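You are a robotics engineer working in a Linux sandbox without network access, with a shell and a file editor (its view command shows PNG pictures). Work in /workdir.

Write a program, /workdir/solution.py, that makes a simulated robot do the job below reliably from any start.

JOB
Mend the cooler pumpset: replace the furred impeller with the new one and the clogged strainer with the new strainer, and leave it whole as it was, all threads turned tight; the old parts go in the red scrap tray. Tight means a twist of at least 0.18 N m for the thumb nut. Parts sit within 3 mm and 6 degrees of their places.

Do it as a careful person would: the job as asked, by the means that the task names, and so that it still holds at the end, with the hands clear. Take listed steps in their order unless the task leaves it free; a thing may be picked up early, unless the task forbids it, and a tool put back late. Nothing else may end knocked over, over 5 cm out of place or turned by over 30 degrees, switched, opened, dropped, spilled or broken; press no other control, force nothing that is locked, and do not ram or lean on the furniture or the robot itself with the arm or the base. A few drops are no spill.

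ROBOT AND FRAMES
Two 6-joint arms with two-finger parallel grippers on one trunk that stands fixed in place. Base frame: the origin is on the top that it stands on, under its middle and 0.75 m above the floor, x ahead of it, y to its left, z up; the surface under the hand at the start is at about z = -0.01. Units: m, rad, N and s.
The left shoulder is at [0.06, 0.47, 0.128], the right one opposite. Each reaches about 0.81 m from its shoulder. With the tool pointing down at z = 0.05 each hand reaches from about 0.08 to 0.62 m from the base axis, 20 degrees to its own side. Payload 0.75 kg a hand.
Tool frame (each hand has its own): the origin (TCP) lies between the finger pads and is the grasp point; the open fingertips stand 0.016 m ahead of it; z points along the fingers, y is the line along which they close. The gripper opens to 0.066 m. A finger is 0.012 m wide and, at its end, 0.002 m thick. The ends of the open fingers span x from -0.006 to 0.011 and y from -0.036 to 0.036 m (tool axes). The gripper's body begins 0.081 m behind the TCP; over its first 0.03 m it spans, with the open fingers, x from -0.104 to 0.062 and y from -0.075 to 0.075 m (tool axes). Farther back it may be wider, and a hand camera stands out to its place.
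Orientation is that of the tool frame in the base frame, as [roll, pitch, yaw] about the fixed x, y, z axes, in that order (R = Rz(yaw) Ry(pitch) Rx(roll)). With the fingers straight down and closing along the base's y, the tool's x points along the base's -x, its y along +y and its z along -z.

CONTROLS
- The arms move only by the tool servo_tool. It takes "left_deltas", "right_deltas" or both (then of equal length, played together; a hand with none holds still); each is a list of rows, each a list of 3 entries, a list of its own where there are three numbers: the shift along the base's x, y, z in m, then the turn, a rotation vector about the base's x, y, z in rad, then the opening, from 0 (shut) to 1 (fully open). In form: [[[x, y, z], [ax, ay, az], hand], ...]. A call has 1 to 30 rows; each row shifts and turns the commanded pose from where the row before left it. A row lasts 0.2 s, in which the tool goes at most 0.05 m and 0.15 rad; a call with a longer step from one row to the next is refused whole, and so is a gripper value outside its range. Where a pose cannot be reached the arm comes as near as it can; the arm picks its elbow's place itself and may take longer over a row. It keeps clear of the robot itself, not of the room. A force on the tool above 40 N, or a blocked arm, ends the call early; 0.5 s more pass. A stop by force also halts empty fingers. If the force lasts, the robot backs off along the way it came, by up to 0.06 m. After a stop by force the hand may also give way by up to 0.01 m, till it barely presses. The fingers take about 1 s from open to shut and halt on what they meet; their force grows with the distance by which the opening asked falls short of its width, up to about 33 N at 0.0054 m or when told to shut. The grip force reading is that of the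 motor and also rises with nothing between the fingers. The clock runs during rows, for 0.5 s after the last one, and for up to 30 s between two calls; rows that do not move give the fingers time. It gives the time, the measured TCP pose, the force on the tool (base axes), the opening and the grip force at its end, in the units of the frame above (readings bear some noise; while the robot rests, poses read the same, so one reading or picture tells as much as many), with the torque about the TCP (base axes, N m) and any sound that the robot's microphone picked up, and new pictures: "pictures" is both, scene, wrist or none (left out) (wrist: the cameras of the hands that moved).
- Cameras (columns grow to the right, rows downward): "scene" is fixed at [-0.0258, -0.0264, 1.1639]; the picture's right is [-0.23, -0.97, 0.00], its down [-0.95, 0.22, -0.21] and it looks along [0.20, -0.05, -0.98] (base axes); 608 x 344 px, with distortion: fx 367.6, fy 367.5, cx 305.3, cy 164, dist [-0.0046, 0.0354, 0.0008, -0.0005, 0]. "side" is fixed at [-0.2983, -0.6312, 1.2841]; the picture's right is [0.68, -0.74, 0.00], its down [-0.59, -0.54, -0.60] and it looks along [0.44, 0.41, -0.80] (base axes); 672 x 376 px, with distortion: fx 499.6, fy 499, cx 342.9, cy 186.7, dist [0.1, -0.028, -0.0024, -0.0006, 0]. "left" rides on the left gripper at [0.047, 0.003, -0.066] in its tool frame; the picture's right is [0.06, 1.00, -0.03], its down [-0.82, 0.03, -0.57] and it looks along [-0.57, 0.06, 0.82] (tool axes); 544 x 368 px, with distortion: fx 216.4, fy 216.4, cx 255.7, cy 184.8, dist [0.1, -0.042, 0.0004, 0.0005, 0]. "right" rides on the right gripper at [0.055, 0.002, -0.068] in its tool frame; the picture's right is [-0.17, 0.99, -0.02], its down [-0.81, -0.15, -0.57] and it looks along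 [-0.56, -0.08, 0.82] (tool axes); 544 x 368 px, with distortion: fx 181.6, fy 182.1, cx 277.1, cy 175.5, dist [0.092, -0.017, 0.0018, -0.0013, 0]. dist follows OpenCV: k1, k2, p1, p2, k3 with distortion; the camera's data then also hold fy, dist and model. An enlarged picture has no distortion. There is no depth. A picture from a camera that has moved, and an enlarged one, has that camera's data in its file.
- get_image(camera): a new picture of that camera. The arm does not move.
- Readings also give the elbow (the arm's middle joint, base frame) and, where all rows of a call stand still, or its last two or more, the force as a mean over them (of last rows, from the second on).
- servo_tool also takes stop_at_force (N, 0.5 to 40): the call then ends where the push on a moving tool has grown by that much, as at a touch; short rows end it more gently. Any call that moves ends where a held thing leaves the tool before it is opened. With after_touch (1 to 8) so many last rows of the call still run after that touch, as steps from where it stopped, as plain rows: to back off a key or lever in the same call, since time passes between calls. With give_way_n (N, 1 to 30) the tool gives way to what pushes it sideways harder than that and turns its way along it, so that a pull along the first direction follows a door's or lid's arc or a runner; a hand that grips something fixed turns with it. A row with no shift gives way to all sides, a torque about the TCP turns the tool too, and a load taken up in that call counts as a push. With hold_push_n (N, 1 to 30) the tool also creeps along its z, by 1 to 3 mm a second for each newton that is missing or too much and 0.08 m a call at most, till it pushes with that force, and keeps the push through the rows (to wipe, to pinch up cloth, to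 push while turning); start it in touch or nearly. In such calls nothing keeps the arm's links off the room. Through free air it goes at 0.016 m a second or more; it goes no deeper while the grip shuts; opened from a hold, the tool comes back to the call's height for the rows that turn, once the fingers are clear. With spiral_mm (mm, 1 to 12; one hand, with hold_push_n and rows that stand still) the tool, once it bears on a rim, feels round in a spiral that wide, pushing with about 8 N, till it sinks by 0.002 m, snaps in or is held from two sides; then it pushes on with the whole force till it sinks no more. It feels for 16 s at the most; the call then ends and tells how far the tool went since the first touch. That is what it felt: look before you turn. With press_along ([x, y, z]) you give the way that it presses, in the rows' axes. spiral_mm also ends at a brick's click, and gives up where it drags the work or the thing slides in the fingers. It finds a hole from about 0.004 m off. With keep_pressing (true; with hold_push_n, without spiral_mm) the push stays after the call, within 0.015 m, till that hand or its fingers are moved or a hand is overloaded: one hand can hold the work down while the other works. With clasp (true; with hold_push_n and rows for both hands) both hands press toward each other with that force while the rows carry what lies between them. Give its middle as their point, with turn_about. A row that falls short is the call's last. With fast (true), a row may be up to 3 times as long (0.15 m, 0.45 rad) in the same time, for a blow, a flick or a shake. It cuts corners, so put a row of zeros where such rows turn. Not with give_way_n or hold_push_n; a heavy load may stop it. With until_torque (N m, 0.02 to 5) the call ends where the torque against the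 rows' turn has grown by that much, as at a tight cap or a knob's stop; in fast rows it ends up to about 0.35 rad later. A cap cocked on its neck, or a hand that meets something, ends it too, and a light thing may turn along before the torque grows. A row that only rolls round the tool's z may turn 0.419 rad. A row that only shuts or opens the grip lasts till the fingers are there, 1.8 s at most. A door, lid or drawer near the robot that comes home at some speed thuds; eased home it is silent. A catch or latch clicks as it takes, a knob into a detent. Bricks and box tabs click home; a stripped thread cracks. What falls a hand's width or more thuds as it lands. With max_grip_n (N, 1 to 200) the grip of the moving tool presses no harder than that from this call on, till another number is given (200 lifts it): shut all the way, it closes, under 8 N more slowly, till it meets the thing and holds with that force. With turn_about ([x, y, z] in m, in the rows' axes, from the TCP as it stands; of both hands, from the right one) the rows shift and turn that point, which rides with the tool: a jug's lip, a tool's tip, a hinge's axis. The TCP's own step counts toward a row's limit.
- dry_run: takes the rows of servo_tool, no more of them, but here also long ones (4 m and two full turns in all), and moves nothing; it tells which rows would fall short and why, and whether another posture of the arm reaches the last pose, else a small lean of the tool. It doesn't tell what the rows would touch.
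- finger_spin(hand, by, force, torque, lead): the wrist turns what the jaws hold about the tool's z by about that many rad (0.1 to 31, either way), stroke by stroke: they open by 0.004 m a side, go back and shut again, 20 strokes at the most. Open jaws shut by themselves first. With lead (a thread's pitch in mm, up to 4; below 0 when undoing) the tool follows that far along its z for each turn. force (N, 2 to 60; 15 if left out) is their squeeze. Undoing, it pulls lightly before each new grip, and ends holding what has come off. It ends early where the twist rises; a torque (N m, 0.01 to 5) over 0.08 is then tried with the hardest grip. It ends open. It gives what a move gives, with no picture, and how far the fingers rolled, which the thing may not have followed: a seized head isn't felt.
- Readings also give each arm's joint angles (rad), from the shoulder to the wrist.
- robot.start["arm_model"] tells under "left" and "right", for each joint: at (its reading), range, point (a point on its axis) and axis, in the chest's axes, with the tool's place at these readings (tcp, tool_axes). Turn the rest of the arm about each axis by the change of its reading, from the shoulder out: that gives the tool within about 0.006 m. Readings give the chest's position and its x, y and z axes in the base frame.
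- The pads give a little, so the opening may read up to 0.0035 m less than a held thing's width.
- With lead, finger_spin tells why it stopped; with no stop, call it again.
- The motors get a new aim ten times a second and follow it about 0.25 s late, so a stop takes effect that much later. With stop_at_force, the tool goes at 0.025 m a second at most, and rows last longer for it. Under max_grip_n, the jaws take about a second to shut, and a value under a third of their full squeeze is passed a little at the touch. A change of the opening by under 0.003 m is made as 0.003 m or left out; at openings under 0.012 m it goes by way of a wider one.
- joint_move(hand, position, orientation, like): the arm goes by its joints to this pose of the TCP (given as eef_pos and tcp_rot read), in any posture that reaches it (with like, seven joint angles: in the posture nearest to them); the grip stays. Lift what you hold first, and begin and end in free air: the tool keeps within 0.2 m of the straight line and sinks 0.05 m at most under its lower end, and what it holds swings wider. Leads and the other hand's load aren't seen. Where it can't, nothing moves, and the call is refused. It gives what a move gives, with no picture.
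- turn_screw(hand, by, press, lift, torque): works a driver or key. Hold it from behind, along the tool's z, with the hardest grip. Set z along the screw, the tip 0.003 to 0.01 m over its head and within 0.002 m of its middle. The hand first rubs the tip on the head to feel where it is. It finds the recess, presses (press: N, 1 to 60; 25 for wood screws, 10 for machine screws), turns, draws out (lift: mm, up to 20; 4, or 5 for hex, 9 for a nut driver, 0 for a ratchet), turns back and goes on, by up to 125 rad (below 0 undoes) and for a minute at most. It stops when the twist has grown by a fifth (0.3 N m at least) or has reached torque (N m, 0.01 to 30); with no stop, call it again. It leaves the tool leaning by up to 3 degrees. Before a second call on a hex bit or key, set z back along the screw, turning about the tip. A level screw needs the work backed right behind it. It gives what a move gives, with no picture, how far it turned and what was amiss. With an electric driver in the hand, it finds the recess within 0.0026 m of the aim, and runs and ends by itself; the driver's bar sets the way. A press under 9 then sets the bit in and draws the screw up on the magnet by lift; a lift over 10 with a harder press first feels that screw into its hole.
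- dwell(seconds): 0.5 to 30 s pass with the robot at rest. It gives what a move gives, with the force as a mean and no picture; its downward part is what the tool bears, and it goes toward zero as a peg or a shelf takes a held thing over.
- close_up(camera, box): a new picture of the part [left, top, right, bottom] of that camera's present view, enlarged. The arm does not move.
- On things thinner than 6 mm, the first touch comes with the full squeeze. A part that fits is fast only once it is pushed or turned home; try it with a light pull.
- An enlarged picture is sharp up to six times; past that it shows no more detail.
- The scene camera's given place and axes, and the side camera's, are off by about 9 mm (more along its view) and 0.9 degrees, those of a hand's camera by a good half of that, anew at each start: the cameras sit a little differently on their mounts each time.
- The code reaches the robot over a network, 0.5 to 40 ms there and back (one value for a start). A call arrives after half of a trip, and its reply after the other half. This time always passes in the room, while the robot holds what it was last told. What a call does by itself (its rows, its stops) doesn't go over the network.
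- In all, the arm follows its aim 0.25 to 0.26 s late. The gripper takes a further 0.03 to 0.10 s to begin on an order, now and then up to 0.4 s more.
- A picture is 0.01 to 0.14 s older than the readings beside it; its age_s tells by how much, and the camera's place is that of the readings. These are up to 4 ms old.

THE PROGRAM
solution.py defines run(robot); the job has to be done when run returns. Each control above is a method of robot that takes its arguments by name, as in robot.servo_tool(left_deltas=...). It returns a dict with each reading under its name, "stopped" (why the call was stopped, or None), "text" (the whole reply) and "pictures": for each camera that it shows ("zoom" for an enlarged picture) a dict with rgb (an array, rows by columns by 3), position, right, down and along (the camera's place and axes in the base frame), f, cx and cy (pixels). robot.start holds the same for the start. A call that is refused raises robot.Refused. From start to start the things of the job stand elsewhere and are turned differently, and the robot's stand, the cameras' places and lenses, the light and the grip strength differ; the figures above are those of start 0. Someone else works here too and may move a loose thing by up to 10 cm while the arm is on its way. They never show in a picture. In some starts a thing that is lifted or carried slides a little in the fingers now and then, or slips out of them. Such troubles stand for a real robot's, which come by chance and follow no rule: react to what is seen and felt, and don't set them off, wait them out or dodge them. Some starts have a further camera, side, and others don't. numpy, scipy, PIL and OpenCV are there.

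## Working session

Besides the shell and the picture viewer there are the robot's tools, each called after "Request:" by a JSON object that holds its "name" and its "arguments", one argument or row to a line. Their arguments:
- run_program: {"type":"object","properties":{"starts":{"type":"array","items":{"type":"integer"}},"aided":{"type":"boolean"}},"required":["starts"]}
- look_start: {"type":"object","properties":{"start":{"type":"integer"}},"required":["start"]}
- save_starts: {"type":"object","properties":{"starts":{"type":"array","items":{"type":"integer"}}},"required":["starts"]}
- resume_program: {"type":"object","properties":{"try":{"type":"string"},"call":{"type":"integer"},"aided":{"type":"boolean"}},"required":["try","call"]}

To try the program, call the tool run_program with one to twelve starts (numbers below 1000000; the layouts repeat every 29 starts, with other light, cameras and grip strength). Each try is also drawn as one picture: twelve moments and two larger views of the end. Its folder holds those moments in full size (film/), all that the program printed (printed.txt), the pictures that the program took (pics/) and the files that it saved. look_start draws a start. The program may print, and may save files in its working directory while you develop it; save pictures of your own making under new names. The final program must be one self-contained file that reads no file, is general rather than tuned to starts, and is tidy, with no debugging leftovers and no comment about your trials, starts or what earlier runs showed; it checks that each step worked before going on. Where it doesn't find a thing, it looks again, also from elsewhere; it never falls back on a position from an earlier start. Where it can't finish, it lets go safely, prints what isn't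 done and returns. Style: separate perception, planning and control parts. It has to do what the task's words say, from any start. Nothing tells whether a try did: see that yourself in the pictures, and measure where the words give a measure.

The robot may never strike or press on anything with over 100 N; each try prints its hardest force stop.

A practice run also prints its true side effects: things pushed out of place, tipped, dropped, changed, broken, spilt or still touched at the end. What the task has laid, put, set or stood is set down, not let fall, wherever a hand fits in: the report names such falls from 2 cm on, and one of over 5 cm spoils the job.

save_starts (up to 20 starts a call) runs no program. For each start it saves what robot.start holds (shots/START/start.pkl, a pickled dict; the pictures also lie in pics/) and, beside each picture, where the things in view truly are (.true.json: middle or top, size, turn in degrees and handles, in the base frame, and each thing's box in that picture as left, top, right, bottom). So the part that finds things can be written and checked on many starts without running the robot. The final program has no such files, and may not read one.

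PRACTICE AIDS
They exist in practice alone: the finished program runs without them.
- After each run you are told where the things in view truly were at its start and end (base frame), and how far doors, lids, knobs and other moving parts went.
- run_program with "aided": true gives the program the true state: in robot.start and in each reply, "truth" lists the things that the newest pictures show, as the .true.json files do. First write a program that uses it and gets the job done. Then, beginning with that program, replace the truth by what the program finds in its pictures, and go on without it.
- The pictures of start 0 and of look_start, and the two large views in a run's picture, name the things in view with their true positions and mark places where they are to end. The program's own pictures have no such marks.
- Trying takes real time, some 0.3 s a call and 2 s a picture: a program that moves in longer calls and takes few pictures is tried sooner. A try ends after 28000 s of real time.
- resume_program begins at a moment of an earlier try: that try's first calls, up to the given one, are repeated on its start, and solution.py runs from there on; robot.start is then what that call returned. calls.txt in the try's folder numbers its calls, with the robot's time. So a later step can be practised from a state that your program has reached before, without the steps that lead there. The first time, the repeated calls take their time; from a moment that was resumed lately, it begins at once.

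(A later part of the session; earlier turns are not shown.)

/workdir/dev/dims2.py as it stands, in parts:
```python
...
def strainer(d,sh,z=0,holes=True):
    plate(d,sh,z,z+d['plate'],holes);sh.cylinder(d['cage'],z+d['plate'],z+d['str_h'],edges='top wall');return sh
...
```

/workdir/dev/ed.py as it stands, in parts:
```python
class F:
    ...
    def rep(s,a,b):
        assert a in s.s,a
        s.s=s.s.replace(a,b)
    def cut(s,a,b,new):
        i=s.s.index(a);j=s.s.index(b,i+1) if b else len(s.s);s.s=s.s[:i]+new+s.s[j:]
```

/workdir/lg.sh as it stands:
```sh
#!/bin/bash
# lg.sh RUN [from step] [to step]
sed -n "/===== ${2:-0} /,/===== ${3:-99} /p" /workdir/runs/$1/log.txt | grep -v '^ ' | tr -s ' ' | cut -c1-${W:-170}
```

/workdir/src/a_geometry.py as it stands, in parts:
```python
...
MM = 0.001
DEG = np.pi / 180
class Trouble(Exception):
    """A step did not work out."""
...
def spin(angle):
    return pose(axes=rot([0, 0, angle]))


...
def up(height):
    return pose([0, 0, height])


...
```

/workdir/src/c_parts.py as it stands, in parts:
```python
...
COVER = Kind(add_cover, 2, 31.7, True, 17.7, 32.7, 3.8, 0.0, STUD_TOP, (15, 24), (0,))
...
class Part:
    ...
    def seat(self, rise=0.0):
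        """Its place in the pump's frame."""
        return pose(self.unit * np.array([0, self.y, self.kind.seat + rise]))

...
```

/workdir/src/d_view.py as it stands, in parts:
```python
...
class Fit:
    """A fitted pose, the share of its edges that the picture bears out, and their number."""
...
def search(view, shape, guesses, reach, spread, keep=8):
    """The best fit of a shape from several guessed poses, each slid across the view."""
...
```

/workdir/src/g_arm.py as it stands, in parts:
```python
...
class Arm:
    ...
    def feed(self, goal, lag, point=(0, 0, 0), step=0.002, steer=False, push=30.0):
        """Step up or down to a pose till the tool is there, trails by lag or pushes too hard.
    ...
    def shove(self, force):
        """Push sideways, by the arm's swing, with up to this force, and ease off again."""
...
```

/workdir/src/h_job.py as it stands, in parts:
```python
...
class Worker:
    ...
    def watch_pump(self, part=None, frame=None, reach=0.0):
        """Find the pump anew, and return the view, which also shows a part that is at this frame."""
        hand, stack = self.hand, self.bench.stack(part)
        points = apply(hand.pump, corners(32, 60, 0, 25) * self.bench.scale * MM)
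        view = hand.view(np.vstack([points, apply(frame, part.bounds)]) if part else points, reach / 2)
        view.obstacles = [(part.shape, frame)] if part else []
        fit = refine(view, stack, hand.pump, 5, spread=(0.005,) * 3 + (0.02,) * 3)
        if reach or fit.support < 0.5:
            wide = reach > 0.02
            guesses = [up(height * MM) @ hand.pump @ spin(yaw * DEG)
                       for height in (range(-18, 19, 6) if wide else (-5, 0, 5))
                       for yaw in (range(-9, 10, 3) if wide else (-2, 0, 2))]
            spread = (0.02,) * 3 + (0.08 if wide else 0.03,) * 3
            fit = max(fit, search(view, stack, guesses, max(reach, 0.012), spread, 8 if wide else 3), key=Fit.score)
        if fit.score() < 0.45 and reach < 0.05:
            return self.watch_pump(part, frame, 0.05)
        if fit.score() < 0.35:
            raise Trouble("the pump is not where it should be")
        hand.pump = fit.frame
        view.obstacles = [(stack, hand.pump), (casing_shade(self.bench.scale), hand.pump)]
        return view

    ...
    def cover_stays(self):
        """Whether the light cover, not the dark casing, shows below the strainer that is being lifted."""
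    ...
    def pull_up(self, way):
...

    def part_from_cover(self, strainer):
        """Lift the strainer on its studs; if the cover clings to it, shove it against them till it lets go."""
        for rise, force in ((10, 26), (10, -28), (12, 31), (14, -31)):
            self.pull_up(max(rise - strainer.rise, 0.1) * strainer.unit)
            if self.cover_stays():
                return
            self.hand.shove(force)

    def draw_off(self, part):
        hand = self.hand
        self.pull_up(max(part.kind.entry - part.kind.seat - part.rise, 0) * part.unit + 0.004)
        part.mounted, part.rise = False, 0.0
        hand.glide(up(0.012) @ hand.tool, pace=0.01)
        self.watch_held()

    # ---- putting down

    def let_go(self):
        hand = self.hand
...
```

```bash
cd /workdir && cat src/e_table.py
```

```text
# ======================================================================================
# Perception: the table from above, and the things on it
# ======================================================================================

TABLE = -0.006
TRAY_RIM = 0.029
CELL = 0.003
GRID = np.dstack(np.meshgrid(np.arange(-0.06, 0.70, CELL), np.arange(-0.63, 0.63, CELL), indexing="ij"))
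UPRIGHT = (0.03, 0.03, 0.008, 0.03, 0.03, 0.3)
LYING = (0.008, 0.03, 0.03, 0.3, 0.03, 0.05)


def cell_of(points):
    cells = np.round((np.asarray(points)[..., :2] - GRID[0, 0]) / CELL).astype(int)
    return tuple(np.moveaxis(np.clip(cells, 0, np.array(GRID.shape[:2]) - 1), -1, 0))


def distance_from(point):
    return np.hypot(GRID[..., 0] - point[0], GRID[..., 1] - point[1])


def depth_in(mask):
    """How far each cell lies inside a mask."""
    return cv2.distanceTransform(mask.astype(np.uint8), cv2.DIST_L2, 5).clip(0, 1000) * CELL


def rectangle(frame, half_x, half_y):
    local = np.abs((GRID - frame[:2, 3]) @ frame[:2, :2])
    return (local[..., 0] < half_x) & (local[..., 1] < half_y)


def smooth(layer, width):
    return cv2.GaussianBlur(layer.astype(np.float32), (0, 0), width / CELL)


class TopView:
    """Pictures laid flat on the table's grid, with their colours told against the table's own."""

    def __init__(self, views, height=0.0):
        self.seen = np.zeros(GRID.shape[:2], bool)
        rgb = np.zeros(GRID.shape[:2] + (3,), np.float32)
        points = np.dstack([GRID, np.full(GRID.shape[:2], TABLE + height)])
        for view in views:
            rays = points - view.camera[:3, 3]
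            shown = (rays @ view.camera[:3, 2] > 0.03) & (np.linalg.norm(rays, axis=2) < -3 * rays[..., 2])
            shown &= view.shows(points.reshape(-1, 3)).reshape(shown.shape)
            rgb[shown] = sample(cv2.GaussianBlur(view.rgb, (0, 0), 0.8), view.project(points))[shown]
            self.seen |= shown
        red, green, blue = cv2.split(np.log(rgb + 15))
        self.tint = np.dstack([(red + green + blue) / 3, red - green, green - blue])
        if self.seen.sum() > 500:
            self.tint -= self._background()
        self.tint[~self.seen] = 0

    def _background(self):
        x, y = GRID[..., 0] - 0.3, GRID[..., 1]
        terms = np.dstack([np.ones_like(x), x, y, x * x, x * y, y * y])
        known, tint = terms[self.seen][::7], self.tint[self.seen][::7]
        grey = np.exp(-(tint[:, 1:] ** 2).sum(1) / 0.3 ** 2)
        scatter = np.array([0.2, 0.05, 0.05])
        likeness = [grey * np.exp(-(((tint - one) / scatter) ** 2).sum(1)) for one in tint[::len(tint) // 60]]
        weight = max(likeness, key=np.sum)
        for _ in range(8):
            normal = known.T * weight @ known + np.diag([1e-9] + [3e-4 * weight.sum()] * 5)
            factors = np.linalg.solve(normal, known.T * weight @ tint)
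            weight = np.exp(-(((tint - known @ factors) / scatter) ** 2).sum(1))
        return terms @ factors

    def cluttered(self):
        """Cells that do not show bare table."""
        tint = smooth(self.tint, CELL)
        relief = np.hypot(*np.gradient(tint[..., 0]))
        odd = (np.hypot(tint[..., 1], tint[..., 2]) > 0.12) | (tint[..., 0] > 0.3) | (relief > 0.05)
        odd = ndimage.binary_fill_holes(ndimage.binary_closing(odd & (depth_in(self.seen) > 0.01), iterations=2))
        return ndimage.binary_opening(odd)

    def leaflet(self):
        """Cells that a large, light thing covers."""
        light = (self.tint[..., 0] > 0.25) & (np.hypot(self.tint[..., 1], self.tint[..., 2]) < 0.3)
        labels, _ = ndimage.label(ndimage.binary_opening(light & (GRID[..., 0] > 0.05)))
        large = np.bincount(labels.ravel()) * CELL ** 2 > 0.007
        grown = depth_in(~large[labels] | (labels == 0)) < 0.06
        return depth_in(ndimage.binary_fill_holes(grown)) > 0.05

    def red(self):
        tint = smooth(self.tint, CELL / 2)
        return (tint[..., 1] > 0.25) & (tint[..., 1] > 1.15 * tint[..., 2])

    def spots(self, colour, radius, count, allowed=True):
        """The middles of the patches of about this radius that stand out most in this colour."""
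        match = np.clip(self.tint @ colour, 0, 1.2) * allowed
        score = smooth(match, 0.6 * radius) - smooth(match, 1.4 * radius)
        peaks = np.argwhere((score == ndimage.maximum_filter(score, int(2 * radius / CELL))) & (score > 0.025))
        peaks = sorted(map(tuple, peaks), key=lambda cell: -score[cell])
        return [np.r_[GRID[cell], TABLE] for cell in peaks[:count]]


class Tray:
    """The scrap tray: a rectangle whose frame lies on the table with x along its longer side."""

    def __init__(self, frame, size):
        self.frame, self.size = frame, size

    @staticmethod
    def find(top):
        labels, count = ndimage.label(ndimage.binary_opening(ndimage.binary_fill_holes(top.red()), iterations=3))
        if not count:
            return None
        cells = GRID[labels == np.bincount(labels.ravel())[1:].argmax() + 1]
        middle, size, angle = cv2.minAreaRect(cells.astype(np.float32))
        if min(size) < 0.11 or max(size) > 0.3 or len(cells) * CELL ** 2 < 0.75 * size[0] * size[1]:
            return None
        turn = angle * DEG + (size[0] < size[1]) * np.pi / 2
        return Tray(pose([*middle, TABLE]) @ spin(turn), np.array([max(size), min(size)]) - 0.006)

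    def follow(self, top):
        """Fit the tray to another view; returns how far it has moved."""
        evidence = np.where(top.red(), 1.0, -0.7 * top.seen).astype(np.float32)
        steps = np.arange(-55, 56) * CELL
        window = np.dstack(np.meshgrid(steps, steps, indexing="ij"))
        reluctance = 600 * np.minimum(distance_from(self.frame[:3, 3]), 0.1)
        options = []
        for turn in np.arange(-45, 46, 3) * DEG:
            axes = (self.frame @ spin(turn))[:3, :3]
            inside = (np.abs(window @ axes[:2, :2]) < self.size / 2).all(2).astype(np.float32)
            score = smooth(cv2.filter2D(evidence, -1, inside, borderType=cv2.BORDER_CONSTANT), CELL)
            score -= reluctance + 60 * abs(turn)
            cell = np.unravel_index(score.argmax(), score.shape)
            options.append((score[cell] / inside.sum(), pose([*GRID[cell], TABLE], axes)))
        share, frame = max(options, key=lambda option: option[0])
        if share < 0.1:
            raise Trouble("the scrap tray is out of sight")
        moved, self.frame = gap(self.frame, frame), frame
        return length(moved[:3]) + 0.06 * length(moved[3:])


def find_pump(view, place):
    """The whole pumpset near a place on the table: its fit and its scale."""
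    shape = pump_shape(1.0, [part for part in pumpset(1.0).values() if part.mounted])
    eye = view.camera[:3, 3]
    guesses = [pose(eye + (place - eye) / scale) @ up(RIM_HEIGHT * MM) @ spin(yaw * DEG)
               for scale in (0.92, 0.98, 1.04, 1.10, 1.16) for yaw in range(-90, 90, 6)]
    fit = search(view, shape, guesses, 0.07, (0.1, 0.1, 0.1, 0.015, 0.015, 0.1), keep=4)
    foot = apply(fit.frame, [0, 0, -RIM_HEIGHT * MM])
    scale = (TABLE - eye[2]) / (foot[2] - eye[2])
    fit.frame = pose(eye + (foot - eye) * scale) @ up(RIM_HEIGHT * MM * scale) @ spin(yaw_of(fit.frame))
    return fit, scale


def find_resting(view, part, grounds, reach):
    """A part that rests near one of these frames on the table, however it is turned or tipped."""
    fits = []
    for tilt in part.kind.tilts:
        period = 360 // part.kind.symmetry if part.kind.symmetry else 1
        turns = [spin(heading * DEG) @ part.posture(tilt) @ spin(yaw * DEG)
                 for heading in (range(0, 360, 12) if tilt % 180 else [0])
                 for yaw in np.arange(-period / 2, period / 2, 20 if tilt % 180 else 7.5)]
        spread = LYING if tilt % 180 else UPRIGHT
        fits += [search(view, part.shape, [ground @ turn for turn in turns], reach, spread, 5) for ground in grounds]
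        if max(fit.score() for fit in fits) > 0.68:
            break
    return max(fits, key=Fit.score)


class SceneCamera:
    def __init__(self, robot):
        self.robot, self.picture = robot, robot.start["pictures"]["scene"]
        self.correction = np.eye(4)

    def map_view(self, points, margin=0.0):
        camera = self.correction @ camera_pose(self.picture)
        reply = self.robot.close_up(camera="scene", box=zoom_box(self.picture, camera, points, margin))
        return View(reply["pictures"]["zoom"], camera)

    def overview(self):
        return [self.map_view(corners(0.33, 0.31, TABLE, TABLE) + [0.33, y, 0]) for y in (-0.28, 0.28)]


class Bench:
    """What is known of the table and the things on it."""

    def __init__(self, robot):
        self.scene = SceneCamera(robot)
        self.pump, self.scale, self.parts = None, 1.0, {}
        self.tray = None
        self.seen = self.clutter = self.leaflet = np.zeros(GRID.shape[:2], bool)

    def survey(self):
        self.views = self.scene.overview()
        top = TopView(self.views)
        self.seen, self.clutter, self.leaflet = top.seen, top.cluttered(), top.leaflet()
        if self.pump is not None:
            self.leaflet &= distance_from(self.pump[:3, 3]) > 0.13
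        self.spot_tray(self.scene)

    def _overview(self, eye):
        return self.views if eye is self.scene else eye.overview()

    def spot_tray(self, eye):
        tray = Tray.find(TopView(self._overview(eye), TRAY_RIM))
        if tray and (self.tray is None or (tray.size > self.tray.size - 0.015).all()):
            self.tray = tray
        return tray is not None

    def spot_pump(self, eye):
        allowed = ~self.leaflet & ~self.tray_cells(0.015)
        for place in TopView(self._overview(eye)).spots(YELLOWISH, 0.08, 4, allowed):
            fit, scale = find_pump(eye.map_view(corners(0.1, 0.1, 0, 0.15) + place), place)
            if fit.support > 0.5 and fit.count > 300 and 0.85 < scale < 1.25:
                self.pump, self.scale, self.parts = fit.frame, scale, pumpset(scale)
                return True
        return False

    def spot_part(self, eye, part):
        allowed = ~self.leaflet & (distance_from(self.pump[:3, 3]) > 0.05)
        for other in self.parts.values():
            if other is not part and other.frame is not None:
                for middle, radius in other.discs(other.frame):
                    allowed &= distance_from(middle) > radius + 0.01
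        top = TopView(self._overview(eye), 0.5 * part.kind.height * part.unit)
        allowed &= ~(top.red() & self.tray_cells(0.015))
        places, ground = top.spots(part.colour, part.kind.radius * part.unit, 6, allowed), np.eye(4)
        if part.frame is not None:
            ground = part.resting(part.frame)[0]
            places.insert(0, np.r_[ground[:2, 3], TABLE])
        for place in places:
            view = eye.map_view(corners(part.extent, part.extent, 0, 0.04) + place, 0.025)
            view.obstacles.append((self.stack(), self.pump))
            fit = find_resting(view, part, [pose(place, ground[:3, :3])], 0.025)
            if fit.support > 0.58 and fit.count > 60:
                part.frame = up(TABLE - part.lowest(fit.frame)) @ fit.frame
                return True
        return False

    def stack(self, without=None):
        return pump_shape(self.scale, [part for part in self.parts.values() if part.mounted and part is not without])

    def tray_cells(self, margin=0.0):
        if self.tray is None:
            return np.zeros(GRID.shape[:2], bool)
        return rectangle(self.tray.frame, *(self.tray.size / 2 + margin))

    def in_tray(self, part):
        return part.frame is not None and self.tray_cells(-0.015)[cell_of(part.frame[:3, 3])]

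    def heights(self, without=None):
        """How high things may stand over each cell."""
        heights = 0.05 * self.clutter
        heights[self.tray_cells(0.015)] = TRAY_RIM
        heights[self.tray_cells(-0.012)] = 0.004
        unit = self.scale * MM
        if self.pump is not None:
            points = apply(inverse(self.pump), np.dstack([GRID, 0 * heights + TABLE])[self.clutter])
            eye = apply(inverse(self.pump), self.views[0].camera[:3, 3])
            heights[self.clutter] = np.where(self.stack().blocks(points, eye, 12), 0.004, heights[self.clutter])
        for part in sorted(self.parts.values(), key=lambda part: part is not without):
            for middle, radius in part.discs(part.frame) if part.frame is not None else ():
                margin, height = (0.03, 0) if part is without else (0.003, part.kind.height * unit + 0.004)
                heights[distance_from(middle) < radius + margin] = height
        layers = [(self.leaflet, np.minimum(0.03 + 3 * depth_in(self.leaflet), 0.28)),
                  (distance_from([0, 0]) < 0.055, 0.04), (distance_from([0, 0]) < 0.03, 1.0),
                  ((GRID[..., 0] < 0.16) & (np.abs(GRID[..., 1]) > 0.36), 0.08)]
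        if self.pump is not None:
            top = max([STUD_TOP] + [part.kind.seat + part.rise + part.kind.height
                                    for part in self.parts.values() if part.mounted and part is not without])
            layers += [(rectangle(self.pump, 60 * unit, 100 * unit), 0.018),
                       (distance_from(self.pump[:3, 3]) < 46 * unit, 33 * unit),
                       (distance_from(self.pump[:3, 3]) < 35 * unit, (RIM_HEIGHT + min(top, 38)) * unit),
                       (rectangle(self.pump, 13 * unit, 63 * unit), (RIM_HEIGHT + top) * unit),
                       (rectangle(self.pump @ pose([35 * unit, 0, 0]), 35 * unit, 9 * unit), RIM_HEIGHT * unit)]
        return np.max([heights] + [cells * height for cells, height in layers], axis=0)
```

```bash
cd /workdir && for r in runs/024_*; do if grep -q shove $r/log.txt; then echo == $r; W=190 ./lg.sh $(basename $r) 3 4 | grep -v "spot_part\|watch_mounted" | sed -n 2,36p; fi; done
```

```text
== runs/024_start30
[244 352] plan clogged strainer left cost 4.3 slant -24 to tray [0.19 0.15] yaw -18
[259 372] close_on 47.2 of 50.4 hold [16.13 -0.12 30.05] [-24.19 0.11]
[261 374] feed left -2.8 F [-9.2 21.9 -7. ] err [ 0.6 0.1 -2.82 0.38 -0.04 -0.09]
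[262 374] watch_held 0.59 0.72 hold [15.77 -0.51 29.69] [-25.73 0.75] rel [ 0.17 0.45 12.72] tilt [0.28 0.3 ] yaw -0.0
[262 374] brightness 77 n 930
[262 374] brightness 38 n 150
[275 388] !! servo_tool ['stopped in row 3 (left hand): the arm was blocked; the commanded pose is now the measured one']
[276 389] shove F [ 8.3 -17.4 10.3]
[276 389] feed left 0.1 F [ 8.3 -17.4 10.3] err [0. 0. 0.1 0. 0. 0. ]
[277 389] watch_held 0.76 0.69 hold [15.12 -0.83 30.3 ] [-23.36 1.41] rel [ 0.39 -1.2 11.05] tilt [-0.49 2.89] yaw 0.7
[277 389] brightness 80 n 930
[277 389] brightness 136 n 130
[280 392] feed left -0.5 F [-9.6 20.8 -6.2] err [ 0.5 0. -0.49 0.28 0.2 -0.23]
[282 393] watch_held 0.66 hold [15.24 -0.93 30. ] [-23.89 1.96] rel [ 0.35 -0.94 28.18] tilt [0.11 3.04] yaw 0.8
[288 401] watch_held 0.73 hold [15.28 -0.84 30.12] [-23.26 1.34] 
[298 411] feed left 18.0 F [ 0.2 -0.9 14. ] err [ -1.73 1.24 -18.02 0.62 0.16 -0.13]
[302 414] watch_loose 0.78 [ 1.98 -0.66 0.15 -0.33 0.89 0.13] map [184.83 146.63 0.15]
[306 420] ===== 4 take off the cover
== runs/024_start37
[227 341] plan clogged strainer left cost 0.2 slant 0 to tray [0.26 0.39] yaw 83
[239 358] close_on 47.9 of 51.0 hold [ 3.52 0.88 29.97] [-0.24 -0.12]
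[243 361] feed left -1.5 F [-7.8 11.2 -7.7] err [-0.1 -0.2 -1.46 -0.14 -0.1 -0.11]
[244 361] watch_held 0.67 0.69 hold [ 2.33 0.15 29.46] [ 0.22 -0.23] rel [-2.12 -0.96 12.43] tilt [-1.5 -0.31] yaw 0.0
[244 361] brightness 104 n 930
[244 361] brightness 43 n 10
[255 374] shove F [ 2.2 -6.5 1.8]
[255 374] feed left 0.1 F [ 2.2 -6.5 1.8] err [0. 0. 0.1 0. 0. 0. ]
[256 374] watch_held 0.66 0.68 hold [ 2.2 0.17 29.51] [ 0.4 -0.34] rel [-5.96 0.35 14.14] tilt [-3.1 0.55] yaw -0.3
[256 374] brightness 91 n 930
[256 374] brightness 0 n 0
[269 388] shove F [-7.2 11.7 -6.8]
[269 388] feed left 0.1 F [-7.2 11.7 -6.8] err [0. 0. 0.1 0. 0. 0. ]
[270 388] watch_held 0.67 0.69 hold [ 2.36 0.29 29.77] [ 0.84 -0.8 ] rel [-5.12 2.31 13.58] tilt [-3.09 1.8 ] yaw -0.9
[270 388] brightness 90 n 930
[270 388] brightness 0 n 0
[284 404] shove F [ 6. -9.9 5.9]
[284 404] feed left 0.1 F [ 6. -9.9 5.9] err [0. 0. 0.14 0. 0. 0. ]
[285 404] watch_held 0.67 0.70 hold [ 2.27 0.08 29.82] [ 1.68 -0.24] rel [ 0.6 1.86 12.48] tilt [-0.87 2.98] yaw -0.4
[285 404] brightness 91 n 930
[285 404] brightness 105 n 36
[288 407] feed left -0.5 F [-4.3 9. -6.1] err [ 0.3 -0.4 -0.54 -0.11 -0.15 -0. ]
[290 408] watch_held 0.71 hold [ 2.23 0.07 29.81] [ 1.7 -0.23] rel [ 0.2 3.48 26.03] tilt [-0.67 2.78] yaw -0.3
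[298 421] watch_held 0.71 hold [ 2.41 -0.05 29.72] [1.41 0.48] 
[307 430] feed left 19.3 F [ 1.2 -0.3 12.6] err [ -0.69 -0.13 -19.32 -0.02 0.26 -0.37]
[311 434] watch_loose 0.83 [-0.53 1.41 -0.56 -0.58 0.56 -0.16] map [252.59 397.16 0.85]
[315 440] ===== 4 take off the cover
== runs/024_start41
[226 336] plan clogged strainer left cost 8.7 slant 36 to tray [0.15 0.22] yaw 173
[239 360] close_on 56.1 of 58.6 hold [-9.92 0.58 26.82] [33.4 0.12]
[243 363] feed left -1.0 F [-4.1 13.2 -7.5] err [-0.3 0.5 -0.97 0.17 0.09 0.01]
[244 363] watch_held 0.93 0.83 hold [-9.7 -0.11 26.45] [33.13 0.34] rel [-0.14 -1.97 11.9 ] tilt [-0.2 0.06] yaw 0.3
[244 363] brightness 66 n 930
[244 363] brightness 0 n 0
[256 378] !! servo_tool ['stopped in row 3 (left hand): the arm was blocked; the commanded pose is now the measured one']
[257 379] shove F [ 3.5 -9.2 2.1]
[257 379] feed left 0.1 F [ 3.5 -9.2 2.1] err [0. 0. 0.11 0. 0. 0. ]
[259 379] watch_held 0.73 0.84 hold [-11.75 0.37 25.42] [35.77 -1.37] rel [ 1.01 -6.23 5.42] tilt [ 5.07 -2.8 ] yaw -1.5
[259 379] brightness 73 n 930
[259 379] brightness 0 n 0
[272 394] !! servo_tool ['stopped in row 3 (left hand): the arm was blocked; the commanded pose is now the measured one']
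[273 396] shove F [ 1.1 -6.3 3.6]
[277 399] feed left -4.9 F [-3.9 14.3 -7.3] err [-0.5 0.6 -4.9 0.03 0.12 0.25]
[279 399] watch_held 0.89 0.83 hold [-11.1 0.06 26.11] [33.02 -0.36] rel [ 1.81 -7.89 18.07] tilt [ 1.61 -1.08] yaw -2.8
[279 399] brightness 66 n 930
[279 399] brightness 0 n 0
[287 410] shove F [ 2.4 -8.2 1.4]
[287 410] feed left 0.1 F [ 2.4 -8.2 1.4] err [0. 0. 0.11 0. 0. 0. ]
[288 410] watch_held 0.71 0.83 hold [-11.1 0.04 26.09] [33.02 -0.34] rel [ -0.28 -11.79 18.87] tilt [ 0.51 -1.57] yaw -4.5
[288 410] brightness 71 n 930
[288 410] brightness 0 n 0
[296 419] shove F [ 1.6 -8.3 2.9]
[298 421] feed left 0.5 F [-4. 15. -7.7] err [ 0.9 0.3 0.5 -0.14 -0.11 0.42]
[300 422] watch_held 0.80 hold [-11.09 0.04 26.1 ] [32.99 -0.34] rel [ -4.21 -13.77 31.99] tilt [ 0.64 -1.52] yaw -5.9
[306 431] watch_held 0.85 hold [-11.12 0.05 25.81] [33.09 -0.46] 
[318 443] feed left 12.8 F [-0.7 0.7 15.8] err [ -1.59 0.98 -12.84 0.99 0.32 -0.79]
[322 447] watch_loose 0.86 [-0.7 -2.57 0.26 -0.73 1.12 0.43] map [140.65 222.6 -4.89]
[327 456] ===== 4 take off the cover
== runs/024_start5
[201 296] plan clogged strainer left cost 1.2 slant 0 to tray [0.47 0.22] yaw -23
[210 313] close_on 52.6 of 57.0 hold [ 3.48 -0.56 30.45] [-0.09 0.13]
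[214 316] feed left -1.5 F [-12.5 20.1 -8.9] err [ 0. 0.2 -1.55 0.33 0.25 0.11]
[215 316] watch_held 0.79 0.65 hold [ 2.87 -0.07 29.55] [ 0.22 -0.03] rel [-0.93 -1.03 13.21] tilt [-0.14 -0.54] yaw -0.2
[215 316] brightness 83 n 930
[215 316] brightness 31 n 26
[227 330] shove F [ 13.1 -18.7 6.4]
[227 330] feed left 0.1 F [ 13.1 -18.7 6.4] err [0. 0. 0.11 0. 0. 0. ]
[228 330] watch_held 0.75 0.65 hold [ 3.14 -0.16 29.33] [-0.04 -0.08] rel [-1.02 -0.86 7.15] tilt [-0.04 -0.85] yaw 0.2
[228 330] brightness 93 n 930
[228 330] brightness 35 n 20
[241 345] shove F [ 8.3 -15.2 3.3]
[243 346] feed left -0.9 F [-11.1 18.9 -8.9] err [ 0.4 0.3 -0.88 -0.02 0.41 -0.01]
[244 346] watch_held 0.69 0.62 hold [ 2.54 -0.1 29.68] [0.03 0.08] rel [-1.6 -1.09 10.31] tilt [-1.01 -0.7 ] yaw 0.4
[244 346] brightness 84 n 930
[244 346] brightness 31 n 26
[258 362] shove F [ 10.4 -16.6 5.6]
[260 364] feed left -1.3 F [-11.7 18.5 -8.8] err [-0.3 -0.4 -1.25 0.15 0.3 -0. ]
[261 364] watch_held 0.67 0.68 hold [ 2.55 -0.1 29.7 ] [ 0.18 -0.07] rel [ 0.56 0.9 13.63] tilt [-0.87 -0.67] yaw -0.9
[261 364] brightness 84 n 930
[261 364] brightness 58 n 34
[264 367] feed left -0.6 F [-8.7 15.3 -6.7] err [-0.7 -0.3 -0.57 -0.07 0.28 -0.06]
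[266 368] watch_held 0.73 hold [ 2.62 -0.09 29.68] [ 0.17 -0.13] rel [ 1.46 0.42 31.84] tilt [-1.1 -0.72] yaw -0.8
[272 378] watch_held 0.81 hold [ 2.81 -0.06 29.33] [ 0.1 -0.52] 
[280 386] feed left 16.9 F [ 5.6 -3.6 13.9] err [ -0.21 1.06 -16.85 -0. 0.14 0.37]
[284 390] watch_loose 0.84 [ 0.1 0.17 -0.68 0.43 0.4 0.07] map [468.73 221.94 -1.8 ]
[288 395] ===== 4 take off the cover
== runs/024_start8
[254 377] plan clogged strainer left cost 0.2 slant 0 to tray [0.26 0.4 ] yaw 82
[265 392] close_on 48.0 of 50.0 hold [ 2.75 -0.27 28.34] [-0.25 0.34]
[269 396] feed left -1.0 F [-5.5 8.7 -8.6] err [ 0.2 0.1 -1.03 -0.08 -0.19 -0. ]
[270 396] watch_held 0.74 0.66 hold [ 2.14 -0.01 28.44] [ 0.08 -0.21] rel [ 0.02 0.58 10.38] tilt [-0.67 -0.03] yaw -0.0
[270 396] brightness 91 n 930
[270 396] brightness 43 n 34
[281 409] shove F [ 7.4 -11. 4.6]
[281 409] feed left 0.1 F [ 7.4 -11. 4.6] err [0. 0. 0.1 0. 0. 0. ]
[282 409] watch_held 0.72 0.63 hold [ 2.48 -0.17 28.33] [-0.4 0.08] rel [ 0.15 -0.22 10.07] tilt [0.05 0.11] yaw 0.0
[282 409] brightness 84 n 930
[282 409] brightness 37 n 78
[294 422] shove F [ 9.8 -17.8 4.5]
[295 423] feed left -0.1 F [-4.1 7.5 -9.3] err [-0.1 -0.5 -0.13 -0.11 0.06 0. ]
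[296 423] watch_held 0.76 0.66 hold [ 2.82 0.33 28.89] [-0.25 -0.89] rel [0.73 0.76 9.41] tilt [-0.45 -0.42] yaw -1.1
[296 423] brightness 89 n 930
[296 423] brightness 142 n 80
[300 427] feed left -1.6 F [-6.4 10.2 -7.9] err [ 0. -0.1 -1.55 -0.05 -0.03 0.23]
[302 428] watch_held 0.68 hold [ 2.8 0.27 28.82] [-0.02 -0.9 ] rel [ 1.3 1.09 34.86] tilt [-0.68 -0.07] yaw -1.5
[308 438] watch_held 0.73 hold [ 2.84 0.23 28.66] [-0.15 -0.41] 
[318 448] feed left 15.3 F [-3.1 -0.9 21.6] err [ -0.49 1.11 -15.33 -0.04 0.11 -0.2 ]
[322 453] watch_loose 0.78 [-0.43 1.55 0.56 0.22 0.45 -0.13] map [252.21 392.7 -2.08]
[326 459] ===== 4 take off the cover
```

```bash
cd /workdir && cat dev/calls.py; python3 dev/calls.py 024_start5 210 261 q | cut -c1-200
```

```text
import pickle,sys,numpy as np
np.set_printoptions(precision=2,suppress=True,linewidth=200)
tr=pickle.load(open(f'/workdir/runs/{sys.argv[1]}/trace.pkl','rb'))
a,b=int(sys.argv[2]),int(sys.argv[3])
for n,name,k,r in tr:
    if a<=n<=b and name!='close_up':
        s='left' if 'left_deltas' in k or k.get('hand')=='left' else 'right'
        rows=k.get(s+'_deltas',[[[0,0,0],[0,0,0],0]])
        print(n,'%.1f'%r['t'],s[0],len(rows),'d',np.sum([x[0] for x in rows],0)*1e3,'pos',np.array(r[s+'_eef_pos'])*1e3,'F',np.array(r[s+'_force']),'M',np.array(r[s+'_moment']),'w',r[s+'_gripper_width'],r[s+'_grasp_force'],'q',np.array(r[s+'_joint angles'])[[0,1,3,4,5,6]].tolist() if len(sys.argv)>4 else '')
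210 312.6 l 3 d [0. 0. 0.] pos [331.   22.6 166.9] F [ 5.1 -8.2  2.7] M [ 0.14  0.21 -0.02] w 0.0526 32.9 q [1.019, 0.618, 0.859, 0.017, 1.653, 2.641]
211 313.5 l 2 d [ 0.6  -0.65 -0.64] pos [331.1  22.6 166.9] F [-4.7  8.7 -0.2] M [ 0.05  0.08 -0.02] w 0.0526 32.5 q [1.019, 0.618, 0.859, 0.017, 1.653, 2.641]
212 314.4 l 2 d [ 0.   -0.01  2.32] pos [331.   22.  174.2] F [-11.2  18.5  -7.2] M [-0.28 -0.19  0.  ] w 0.0526 33.0 q [1.019, 0.616, 0.834, 0.017, 1.672, 2.641]
213 315.3 l 2 d [ 0.01 -0.02  2.32] pos [330.9  21.9 176.1] F [-13.2  19.8  -8.5] M [-0.28 -0.22  0.04] w 0.0526 33.3 q [1.019, 0.62, 0.824, 0.017, 1.682, 2.641]
214 316.2 l 2 d [ 0.01 -0.03  2.28] pos [331.   22.4 179.5] F [-12.5  20.1  -8.9] M [-0.29 -0.25  0.  ] w 0.0526 33.1 q [1.019, 0.62, 0.812, 0.017, 1.693, 2.641]
216 317.4 l 3 d [4.62 4.32 7.17] pos [332.9  23.  179.7] F [ 0.1 -2.8  0.1] M [-0.06 -0.03 -0.04] w 0.0526 33.5 q [1.016, 0.62, 0.812, 0.017, 1.693, 2.639]
217 318.6 l 3 d [ 5.3   3.35 -0.01] pos [332.9  23.1 175.9] F [  8.6 -20.9   7.6] M [ 0.23  0.24 -0.02] w 0.0526 33.2 q [1.012, 0.621, 0.822, 0.024, 1.682, 2.634]
218 319.7 l 3 d [ 5.26  3.41 -0.03] pos [333.   23.2 175.8] F [  0.5 -13.    1.9] M [0.19 0.1  0.15] w 0.0526 32.9 q [1.011, 0.62, 0.822, 0.031, 1.682, 2.632]
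219 320.8 l 3 d [ 5.22  3.47 -0.02] pos [333.1  23.3 175.8] F [-7.8 -6.6 -1.6] M [0.12 0.08 0.14] w 0.0526 32.8 q [1.007, 0.62, 0.824, 0.038, 1.682, 2.63]
220 321.9 l 3 d [ 5.18  3.53 -0.02] pos [333.3  23.5 175.9] F [-10.9  -7.2  -1.4] M [-0.24 -0.05  0.2 ] w 0.0526 33.3 q [1.004, 0.62, 0.824, 0.044, 1.682, 2.628]
221 323.0 l 3 d [ 5.13  3.59 -0.01] pos [333.4  23.6 175.9] F [-21.3   4.7 -10.4] M [-0.29 -0.09  0.32] w 0.0526 32.6 q [1.002, 0.62, 0.824, 0.051, 1.682, 2.625]
222 324.1 l 3 d [ 5.09  3.65 -0.02] pos [333.8  23.9 175.7] F [ -3.8 -29.1   9. ] M [0.42 0.37 0.33] w 0.0526 33.1 q [0.997, 0.62, 0.824, 0.063, 1.682, 2.621]
223 325.2 l 3 d [ 5.04  3.71 -0.01] pos [333.9  24.  175.7] F [-12.4 -18.3   1.5] M [0.02 0.14 0.39] w 0.0526 33.3 q [0.997, 0.62, 0.826, 0.065, 1.682, 2.621]
224 326.3 l 3 d [ 5.    3.77 -0.01] pos [333.9  24.  175.7] F [-12.2 -23.4   4.1] M [-0.17  0.14  0.56] w 0.0526 33.0 q [0.995, 0.62, 0.826, 0.065, 1.682, 2.62]
225 327.4 l 3 d [ 4.95  3.83 -0.01] pos [333.9  24.1 175.6] F [-22.2 -13.4  -2.5] M [-0.18  0.05  0.64] w 0.0526 33.3 q [0.995, 0.62, 0.826, 0.068, 1.681, 2.62]
226 328.6 l 3 d [ 4.9   3.88 -0.  ] pos [333.9  24.2 175.6] F [-33.3  -2.5 -11.3] M [-0.4   0.03  0.66] w 0.0526 32.7 q [0.995, 0.62, 0.826, 0.068, 1.682, 2.62]
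227 329.9 l 4 d [-56.46 -39.56  -0.02] pos [331.2  23.2 172.8] F [ 13.1 -18.7   6.4] M [ 0.25  0.29 -0.02] w 0.0526 33.1 q [1.019, 0.618, 0.838, 0.017, 1.674, 2.642]
229 331.1 l 3 d [-5.08 -2.58 -6.72] pos [330.6  22.4 170.4] F [ 4.4 -0.2 -1.8] M [-0.28 -0.12 -0.12] w 0.0526 33.4 q [1.023, 0.618, 0.845, 0.01, 1.667, 2.642]
230 332.2 l 3 d [-5.41 -3.16 -0.01] pos [330.4  22.2 170.5] F [ 9.1 -4.8  2.4] M [ 0.25  0.11 -0.17] w 0.0526 33.2 q [1.026, 0.62, 0.845, 0.005, 1.667, 2.644]
231 333.3 l 3 d [-5.45 -3.1  -0.01] pos [330.3  22.  170.5] F [ 9.3 -0.1 -0.5] M [ 0.18  0.15 -0.31] w 0.0526 33.7 q [1.028, 0.62, 0.845, -0.002, 1.667, 2.646]
232 334.4 l 3 d [-5.49 -3.03 -0.01] pos [330.   21.5 171.1] F [  0.7  19.8 -10.7] M [-0.46 -0.27 -0.35] w 0.0526 33.2 q [1.033, 0.618, 0.841, -0.01, 1.667, 2.649]
233 335.5 l 3 d [-5.52 -2.97 -0.  ] pos [329.9  21.4 171. ] F [ 22.9 -10.8   9.3] M [ 0.45  0.1  -0.33] w 0.0526 33.0 q [1.035, 0.62, 0.841, -0.016, 1.667, 2.651]
234 336.6 l 3 d [-5.56 -2.9   0.01] pos [329.7  21.3 170.8] F [ 26.8 -14.    9.6] M [ 0.53  0.04 -0.5 ] w 0.0526 32.7 q [1.038, 0.618, 0.843, -0.024, 1.665, 2.653]
235 337.7 l 3 d [-5.6  -2.83  0.01] pos [329.6  21.3 171.1] F [ 10.   20.9 -10.9] M [-0.49 -0.36 -0.51] w 0.0526 32.7 q [1.04, 0.618, 0.845, -0.028, 1.663, 2.655]
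236 338.8 l 3 d [-5.63 -2.77  0.02] pos [329.5  21.2 171.2] F [ 10.6  26.6 -12. ] M [-0.51 -0.36 -0.55] w 0.0526 33.1 q [1.042, 0.618, 0.843, -0.033, 1.665, 2.656]
237 339.9 l 3 d [-5.67 -2.7   0.01] pos [329.5  21.1 171.3] F [28.7  0.3  3.5] M [ 0.33 -0.07 -0.57] w 0.0526 32.2 q [1.044, 0.618, 0.843, -0.033, 1.665, 2.658]
238 341.1 l 3 d [-5.7  -2.63  0.01] pos [329.4  20.6 171.7] F [22.6 13.2 -3.4] M [ 0.37 -0.25 -0.72] w 0.0526 32.5 q [1.044, 0.618, 0.843, -0.033, 1.665, 2.66]
239 342.2 l 3 d [-5.73 -2.57  0.01] pos [329.4  20.5 171.8] F [30.3  4.5  1.7] M [ 0.42 -0.25 -0.71] w 0.0526 32.8 q [1.044, 0.618, 0.843, -0.033, 1.665, 2.665]
240 343.3 l 3 d [-5.76 -2.5   0.01] pos [329.3  20.4 172. ] F [24.7 18.  -6. ] M [ 0.07 -0.14 -0.7 ] w 0.0527 32.5 q [1.044, 0.618, 0.841, -0.033, 1.665, 2.669]
241 344.6 l 4 d [66.85 34.31 -0.  ] pos [330.6  22.  169.4] F [  8.3 -15.2   3.3] M [ 0.16 -0.02  0.13] w 0.0526 32.8 q [1.023, 0.618, 0.85, 0.01, 1.66, 2.653]
242 345.5 l 2 d [-0.01 -2.19 -4.93] pos [330.4  22.  171.5] F [-9.7 17.9 -8.5] M [-0.34 -0.11 -0.02] w 0.0526 33.1 q [1.026, 0.616, 0.845, 0.007, 1.665, 2.656]
243 346.4 l 2 d [ 0.   -0.01  2.31] pos [330.2  21.7 176.3] F [-11.1  18.9  -8.9] M [-0.26 -0.21  0.  ] w 0.0526 32.7 q [1.026, 0.616, 0.829, 0.005, 1.677, 2.656]
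245 347.6 l 3 d [4.3  4.08 6.34] pos [332.1  22.8 177.4] F [  7.1 -13.3   5.8] M [ 0.22  0.19 -0.03] w 0.0526 32.6 q [1.023, 0.616, 0.824, 0.005, 1.681, 2.656]
246 348.7 l 3 d [5.31 3.34 0.02] pos [332.5  23.1 177.4] F [-0.4 -7.8  3.5] M [-0.01 -0.03  0.07] w 0.0526 33.1 q [1.019, 0.616, 0.824, 0.012, 1.681, 2.649]
247 349.8 l 3 d [5.27 3.4  0.02] pos [332.5  23.1 177.3] F [-6.8 -2.7 -0.7] M [-0.2  -0.13  0.12] w 0.0526 33.6 q [1.018, 0.616, 0.826, 0.014, 1.681, 2.649]
248 350.9 l 3 d [5.23 3.47 0.02] pos [332.7  23.  177.4] F [-8.6 -2.8 -2. ] M [0.26 0.17 0.1 ] w 0.0526 33.2 q [1.014, 0.616, 0.826, 0.021, 1.681, 2.648]
249 352.1 l 3 d [5.19 3.53 0.01] pos [332.9  23.1 177.4] F [-16.    2.6  -6.2] M [-0.16 -0.09  0.28] w 0.0526 33.0 q [1.011, 0.616, 0.826, 0.031, 1.679, 2.644]
250 353.2 l 3 d [5.14 3.59 0.01] pos [333.1  23.2 177.4] F [-18.5  -0.6  -4.6] M [-0.17 -0.02  0.31] w 0.0526 32.5 q [1.009, 0.616, 0.826, 0.037, 1.679, 2.642]
251 354.3 l 3 d [5.1  3.65 0.01] pos [333.4  23.5 177.5] F [-19.5  -3.6  -4. ] M [-0.05  0.08  0.35] w 0.0526 33.9 q [1.004, 0.616, 0.826, 0.049, 1.679, 2.637]
252 355.4 l 3 d [5.06 3.71 0.01] pos [333.5  23.5 177.5] F [-10.3 -20.4   5. ] M [0.25 0.4  0.32] w 0.0526 32.8 q [1.002, 0.616, 0.826, 0.052, 1.679, 2.637]
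253 356.5 l 3 d [5.01 3.77 0.02] pos [333.5  23.6 177.4] F [-20.3 -11.5   0.4] M [-0.1   0.19  0.55] w 0.0526 32.7 q [1.002, 0.616, 0.826, 0.052, 1.679, 2.635]
254 357.6 l 3 d [4.96 3.82 0.02] pos [333.5  23.6 177.4] F [-24.2  -9.3  -3.8] M [-0.28  0.    0.61] w 0.0526 32.9 q [1.002, 0.616, 0.827, 0.052, 1.679, 2.635]
255 358.7 l 3 d [4.92 3.88 0.01] pos [333.5  23.6 177.4] F [-19.2 -22.1   4.4] M [0.11 0.3  0.62] w 0.0526 33.4 q [1.002, 0.616, 0.827, 0.052, 1.679, 2.635]
256 359.8 l 3 d [4.87 3.94 0.01] pos [333.5  23.7 177.3] F [-19.3 -24.5   5.8] M [0.27 0.43 0.8 ] w 0.0526 32.2 q [1.002, 0.616, 0.827, 0.052, 1.679, 2.635]
257 360.9 l 3 d [4.82 3.99 0.02] pos [333.5  23.7 177.3] F [-26.4 -18.8   0.4] M [0.2  0.31 0.85] w 0.0526 33.0 q [1.002, 0.616, 0.827, 0.052, 1.679, 2.634]
258 362.3 l 4 d [-66.29 -47.41   0.01] pos [330.8  22.9 174.1] F [ 10.4 -16.6   5.6] M [0.26 0.27 0.  ] w 0.0526 32.6 q [1.025, 0.614, 0.84, 0.003, 1.67, 2.655]
259 363.2 l 2 d [ 1.24  0.13 -4.68] pos [331.1  23.1 174.1] F [-0.6  2.1 -2.4] M [-0.11  0.06  0.  ] w 0.0526 32.8 q [1.026, 0.614, 0.84, 0.002, 1.67, 2.655]
260 364.1 l 2 d [ 0.01 -0.02  2.27] pos [331.1  23.3 180.4] F [-11.7  18.5  -8.8] M [-0.3  -0.28 -0.01] w 0.0526 33.1 q [1.026, 0.614, 0.82, 0.0, 1.688, 2.655]
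```

```bash
cd /workdir && cat dev/ed.py dev/off.py && cat > /tmp/e1.py <<'EOF'
from ed import F
with F('h') as f:
    f.rep('''            wide = reach > 0.02
            guesses = [up(height * MM) @ hand.pump @ spin(yaw * DEG)
                       for height in (range(-18, 19, 6) if wide else (-5, 0, 5))
                       for yaw in (range(-9, 10, 3) if wide else (-2, 0, 2))]
            spread = (0.02,) * 3 + (0.08 if wide else 0.03,) * 3
            fit = max(fit, search(view, stack, guesses, max(reach, 0.012), spread, 8 if wide else 3), key=Fit.score)
''','''            fit = max(fit, find_near(view, stack, hand.pump, max(reach, 0.012)), key=Fit.score)
''')
    f.cut('''    def part_from_cover(self''','''    def draw_off(self''','''    def part_from_cover(self, strainer):
        """Draw the strainer off; while the cover clings to it, shove that against the studs."""
        hand = self.hand
        for _ in range(3):
            self.pull_up((9 - strainer.rise) * strainer.unit)
            for force in (30, -32, 34, -34):
                self.watch_rise()
                hand.feed(up((13 - strainer.rise) * strainer.unit) @ hand.tool, 0.005, step=0.001)
                if self.cover_stays():
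                    break
                hand.shove(force)
            self.draw_off(strainer)
            if self.cover_stays():
                return
            self.thread_on(strainer.seat(), COVER.entry * strainer.unit)
        raise Trouble("the cover clings to the strainer")

''')
EOF
grep -n "def cut" -A6 dev/ed.py
```

```text
class F:
    def __init__(s,n):
        import glob
        s.p=n if '/' in n else glob.glob(f'/workdir/src/{n}_*.py')[0];s.s=open(s.p).read()
    def __enter__(s): return s
    def __exit__(s,t,*a):
        if t is None: open(s.p,'w').write(s.s)
    def rep(s,a,b):
        assert a in s.s,a
        s.s=s.s.replace(a,b)
    def cut(s,a,b,new):
        i=s.s.index(a);j=s.s.index(b,i+1) if b else len(s.s);s.s=s.s[:i]+new+s.s[j:]
import os,json,sys
os.chdir('/tmp/w');exec(open('/workdir/solution.py').read())
class Fake:
    Refused=KeyError;start={}
def load(run,k):
    REC[0]=Recorder(Fake());job,n=Loader(open(f'/workdir/runs/{run}/ck{k}.pkl','rb')).load();REC[0].calls=n;return job,n
Loader.find_class=lambda s,m,n: globals()[n] if not m.startswith(('numpy','builtins','scipy','copyreg','collections')) and n in globals() else (KeyError if n=='Refused' else pickle.Unpickler.find_class(s,m,n))
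def pic(run,n):
    b=f'/workdir/runs/{run}/pics/{n:03d}_zoom';d=json.load(open(b+'.json'));d['rgb']=cv2.imread(b+'.png')[...,::-1];return d
class Replay:
    """Feeds a recorded run back, call by call."""
    class Refused(Exception): pass
    def __init__(s,run,start=None,n=0):
        s.run=run;s.tr={c:(nm,a,r) for c,nm,a,r in pickle.load(open(f'/workdir/runs/{run}/trace.pkl','rb'))};s.n=n
        s.z=[c for c,(nm,a,r) in s.tr.items() if nm=='close_up']
        s.files=sorted([int(f.split('_')[0]) for f in os.listdir(f'/workdir/runs/{run}/pics') if f.endswith('zoom.png')])
        s.start=pickle.load(open(f'/workdir/shots/{start}/start.pkl','rb')) if start is not None else {}
    def pic(s,c): return pic(s.run,s.files[s.z.index(c)])
    def __getattr__(s,name):
        def call(**k):
            if s.tr[s.n+1][0]==name: s.n+=1
            elif name!='close_up':
                while s.tr[s.n+1][0]!=name: s.n+=1
                s.n+=1
            r=dict(s.tr[s.n][2])
            if name=='close_up': r['pictures']={'zoom':s.pic(s.n)}
            return r
        return call
11:    def cut(s,a,b,new):
12-        i=s.s.index(a);j=s.s.index(b,i+1) if b else len(s.s);s.s=s.s[:i]+new+s.s[j:]
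```

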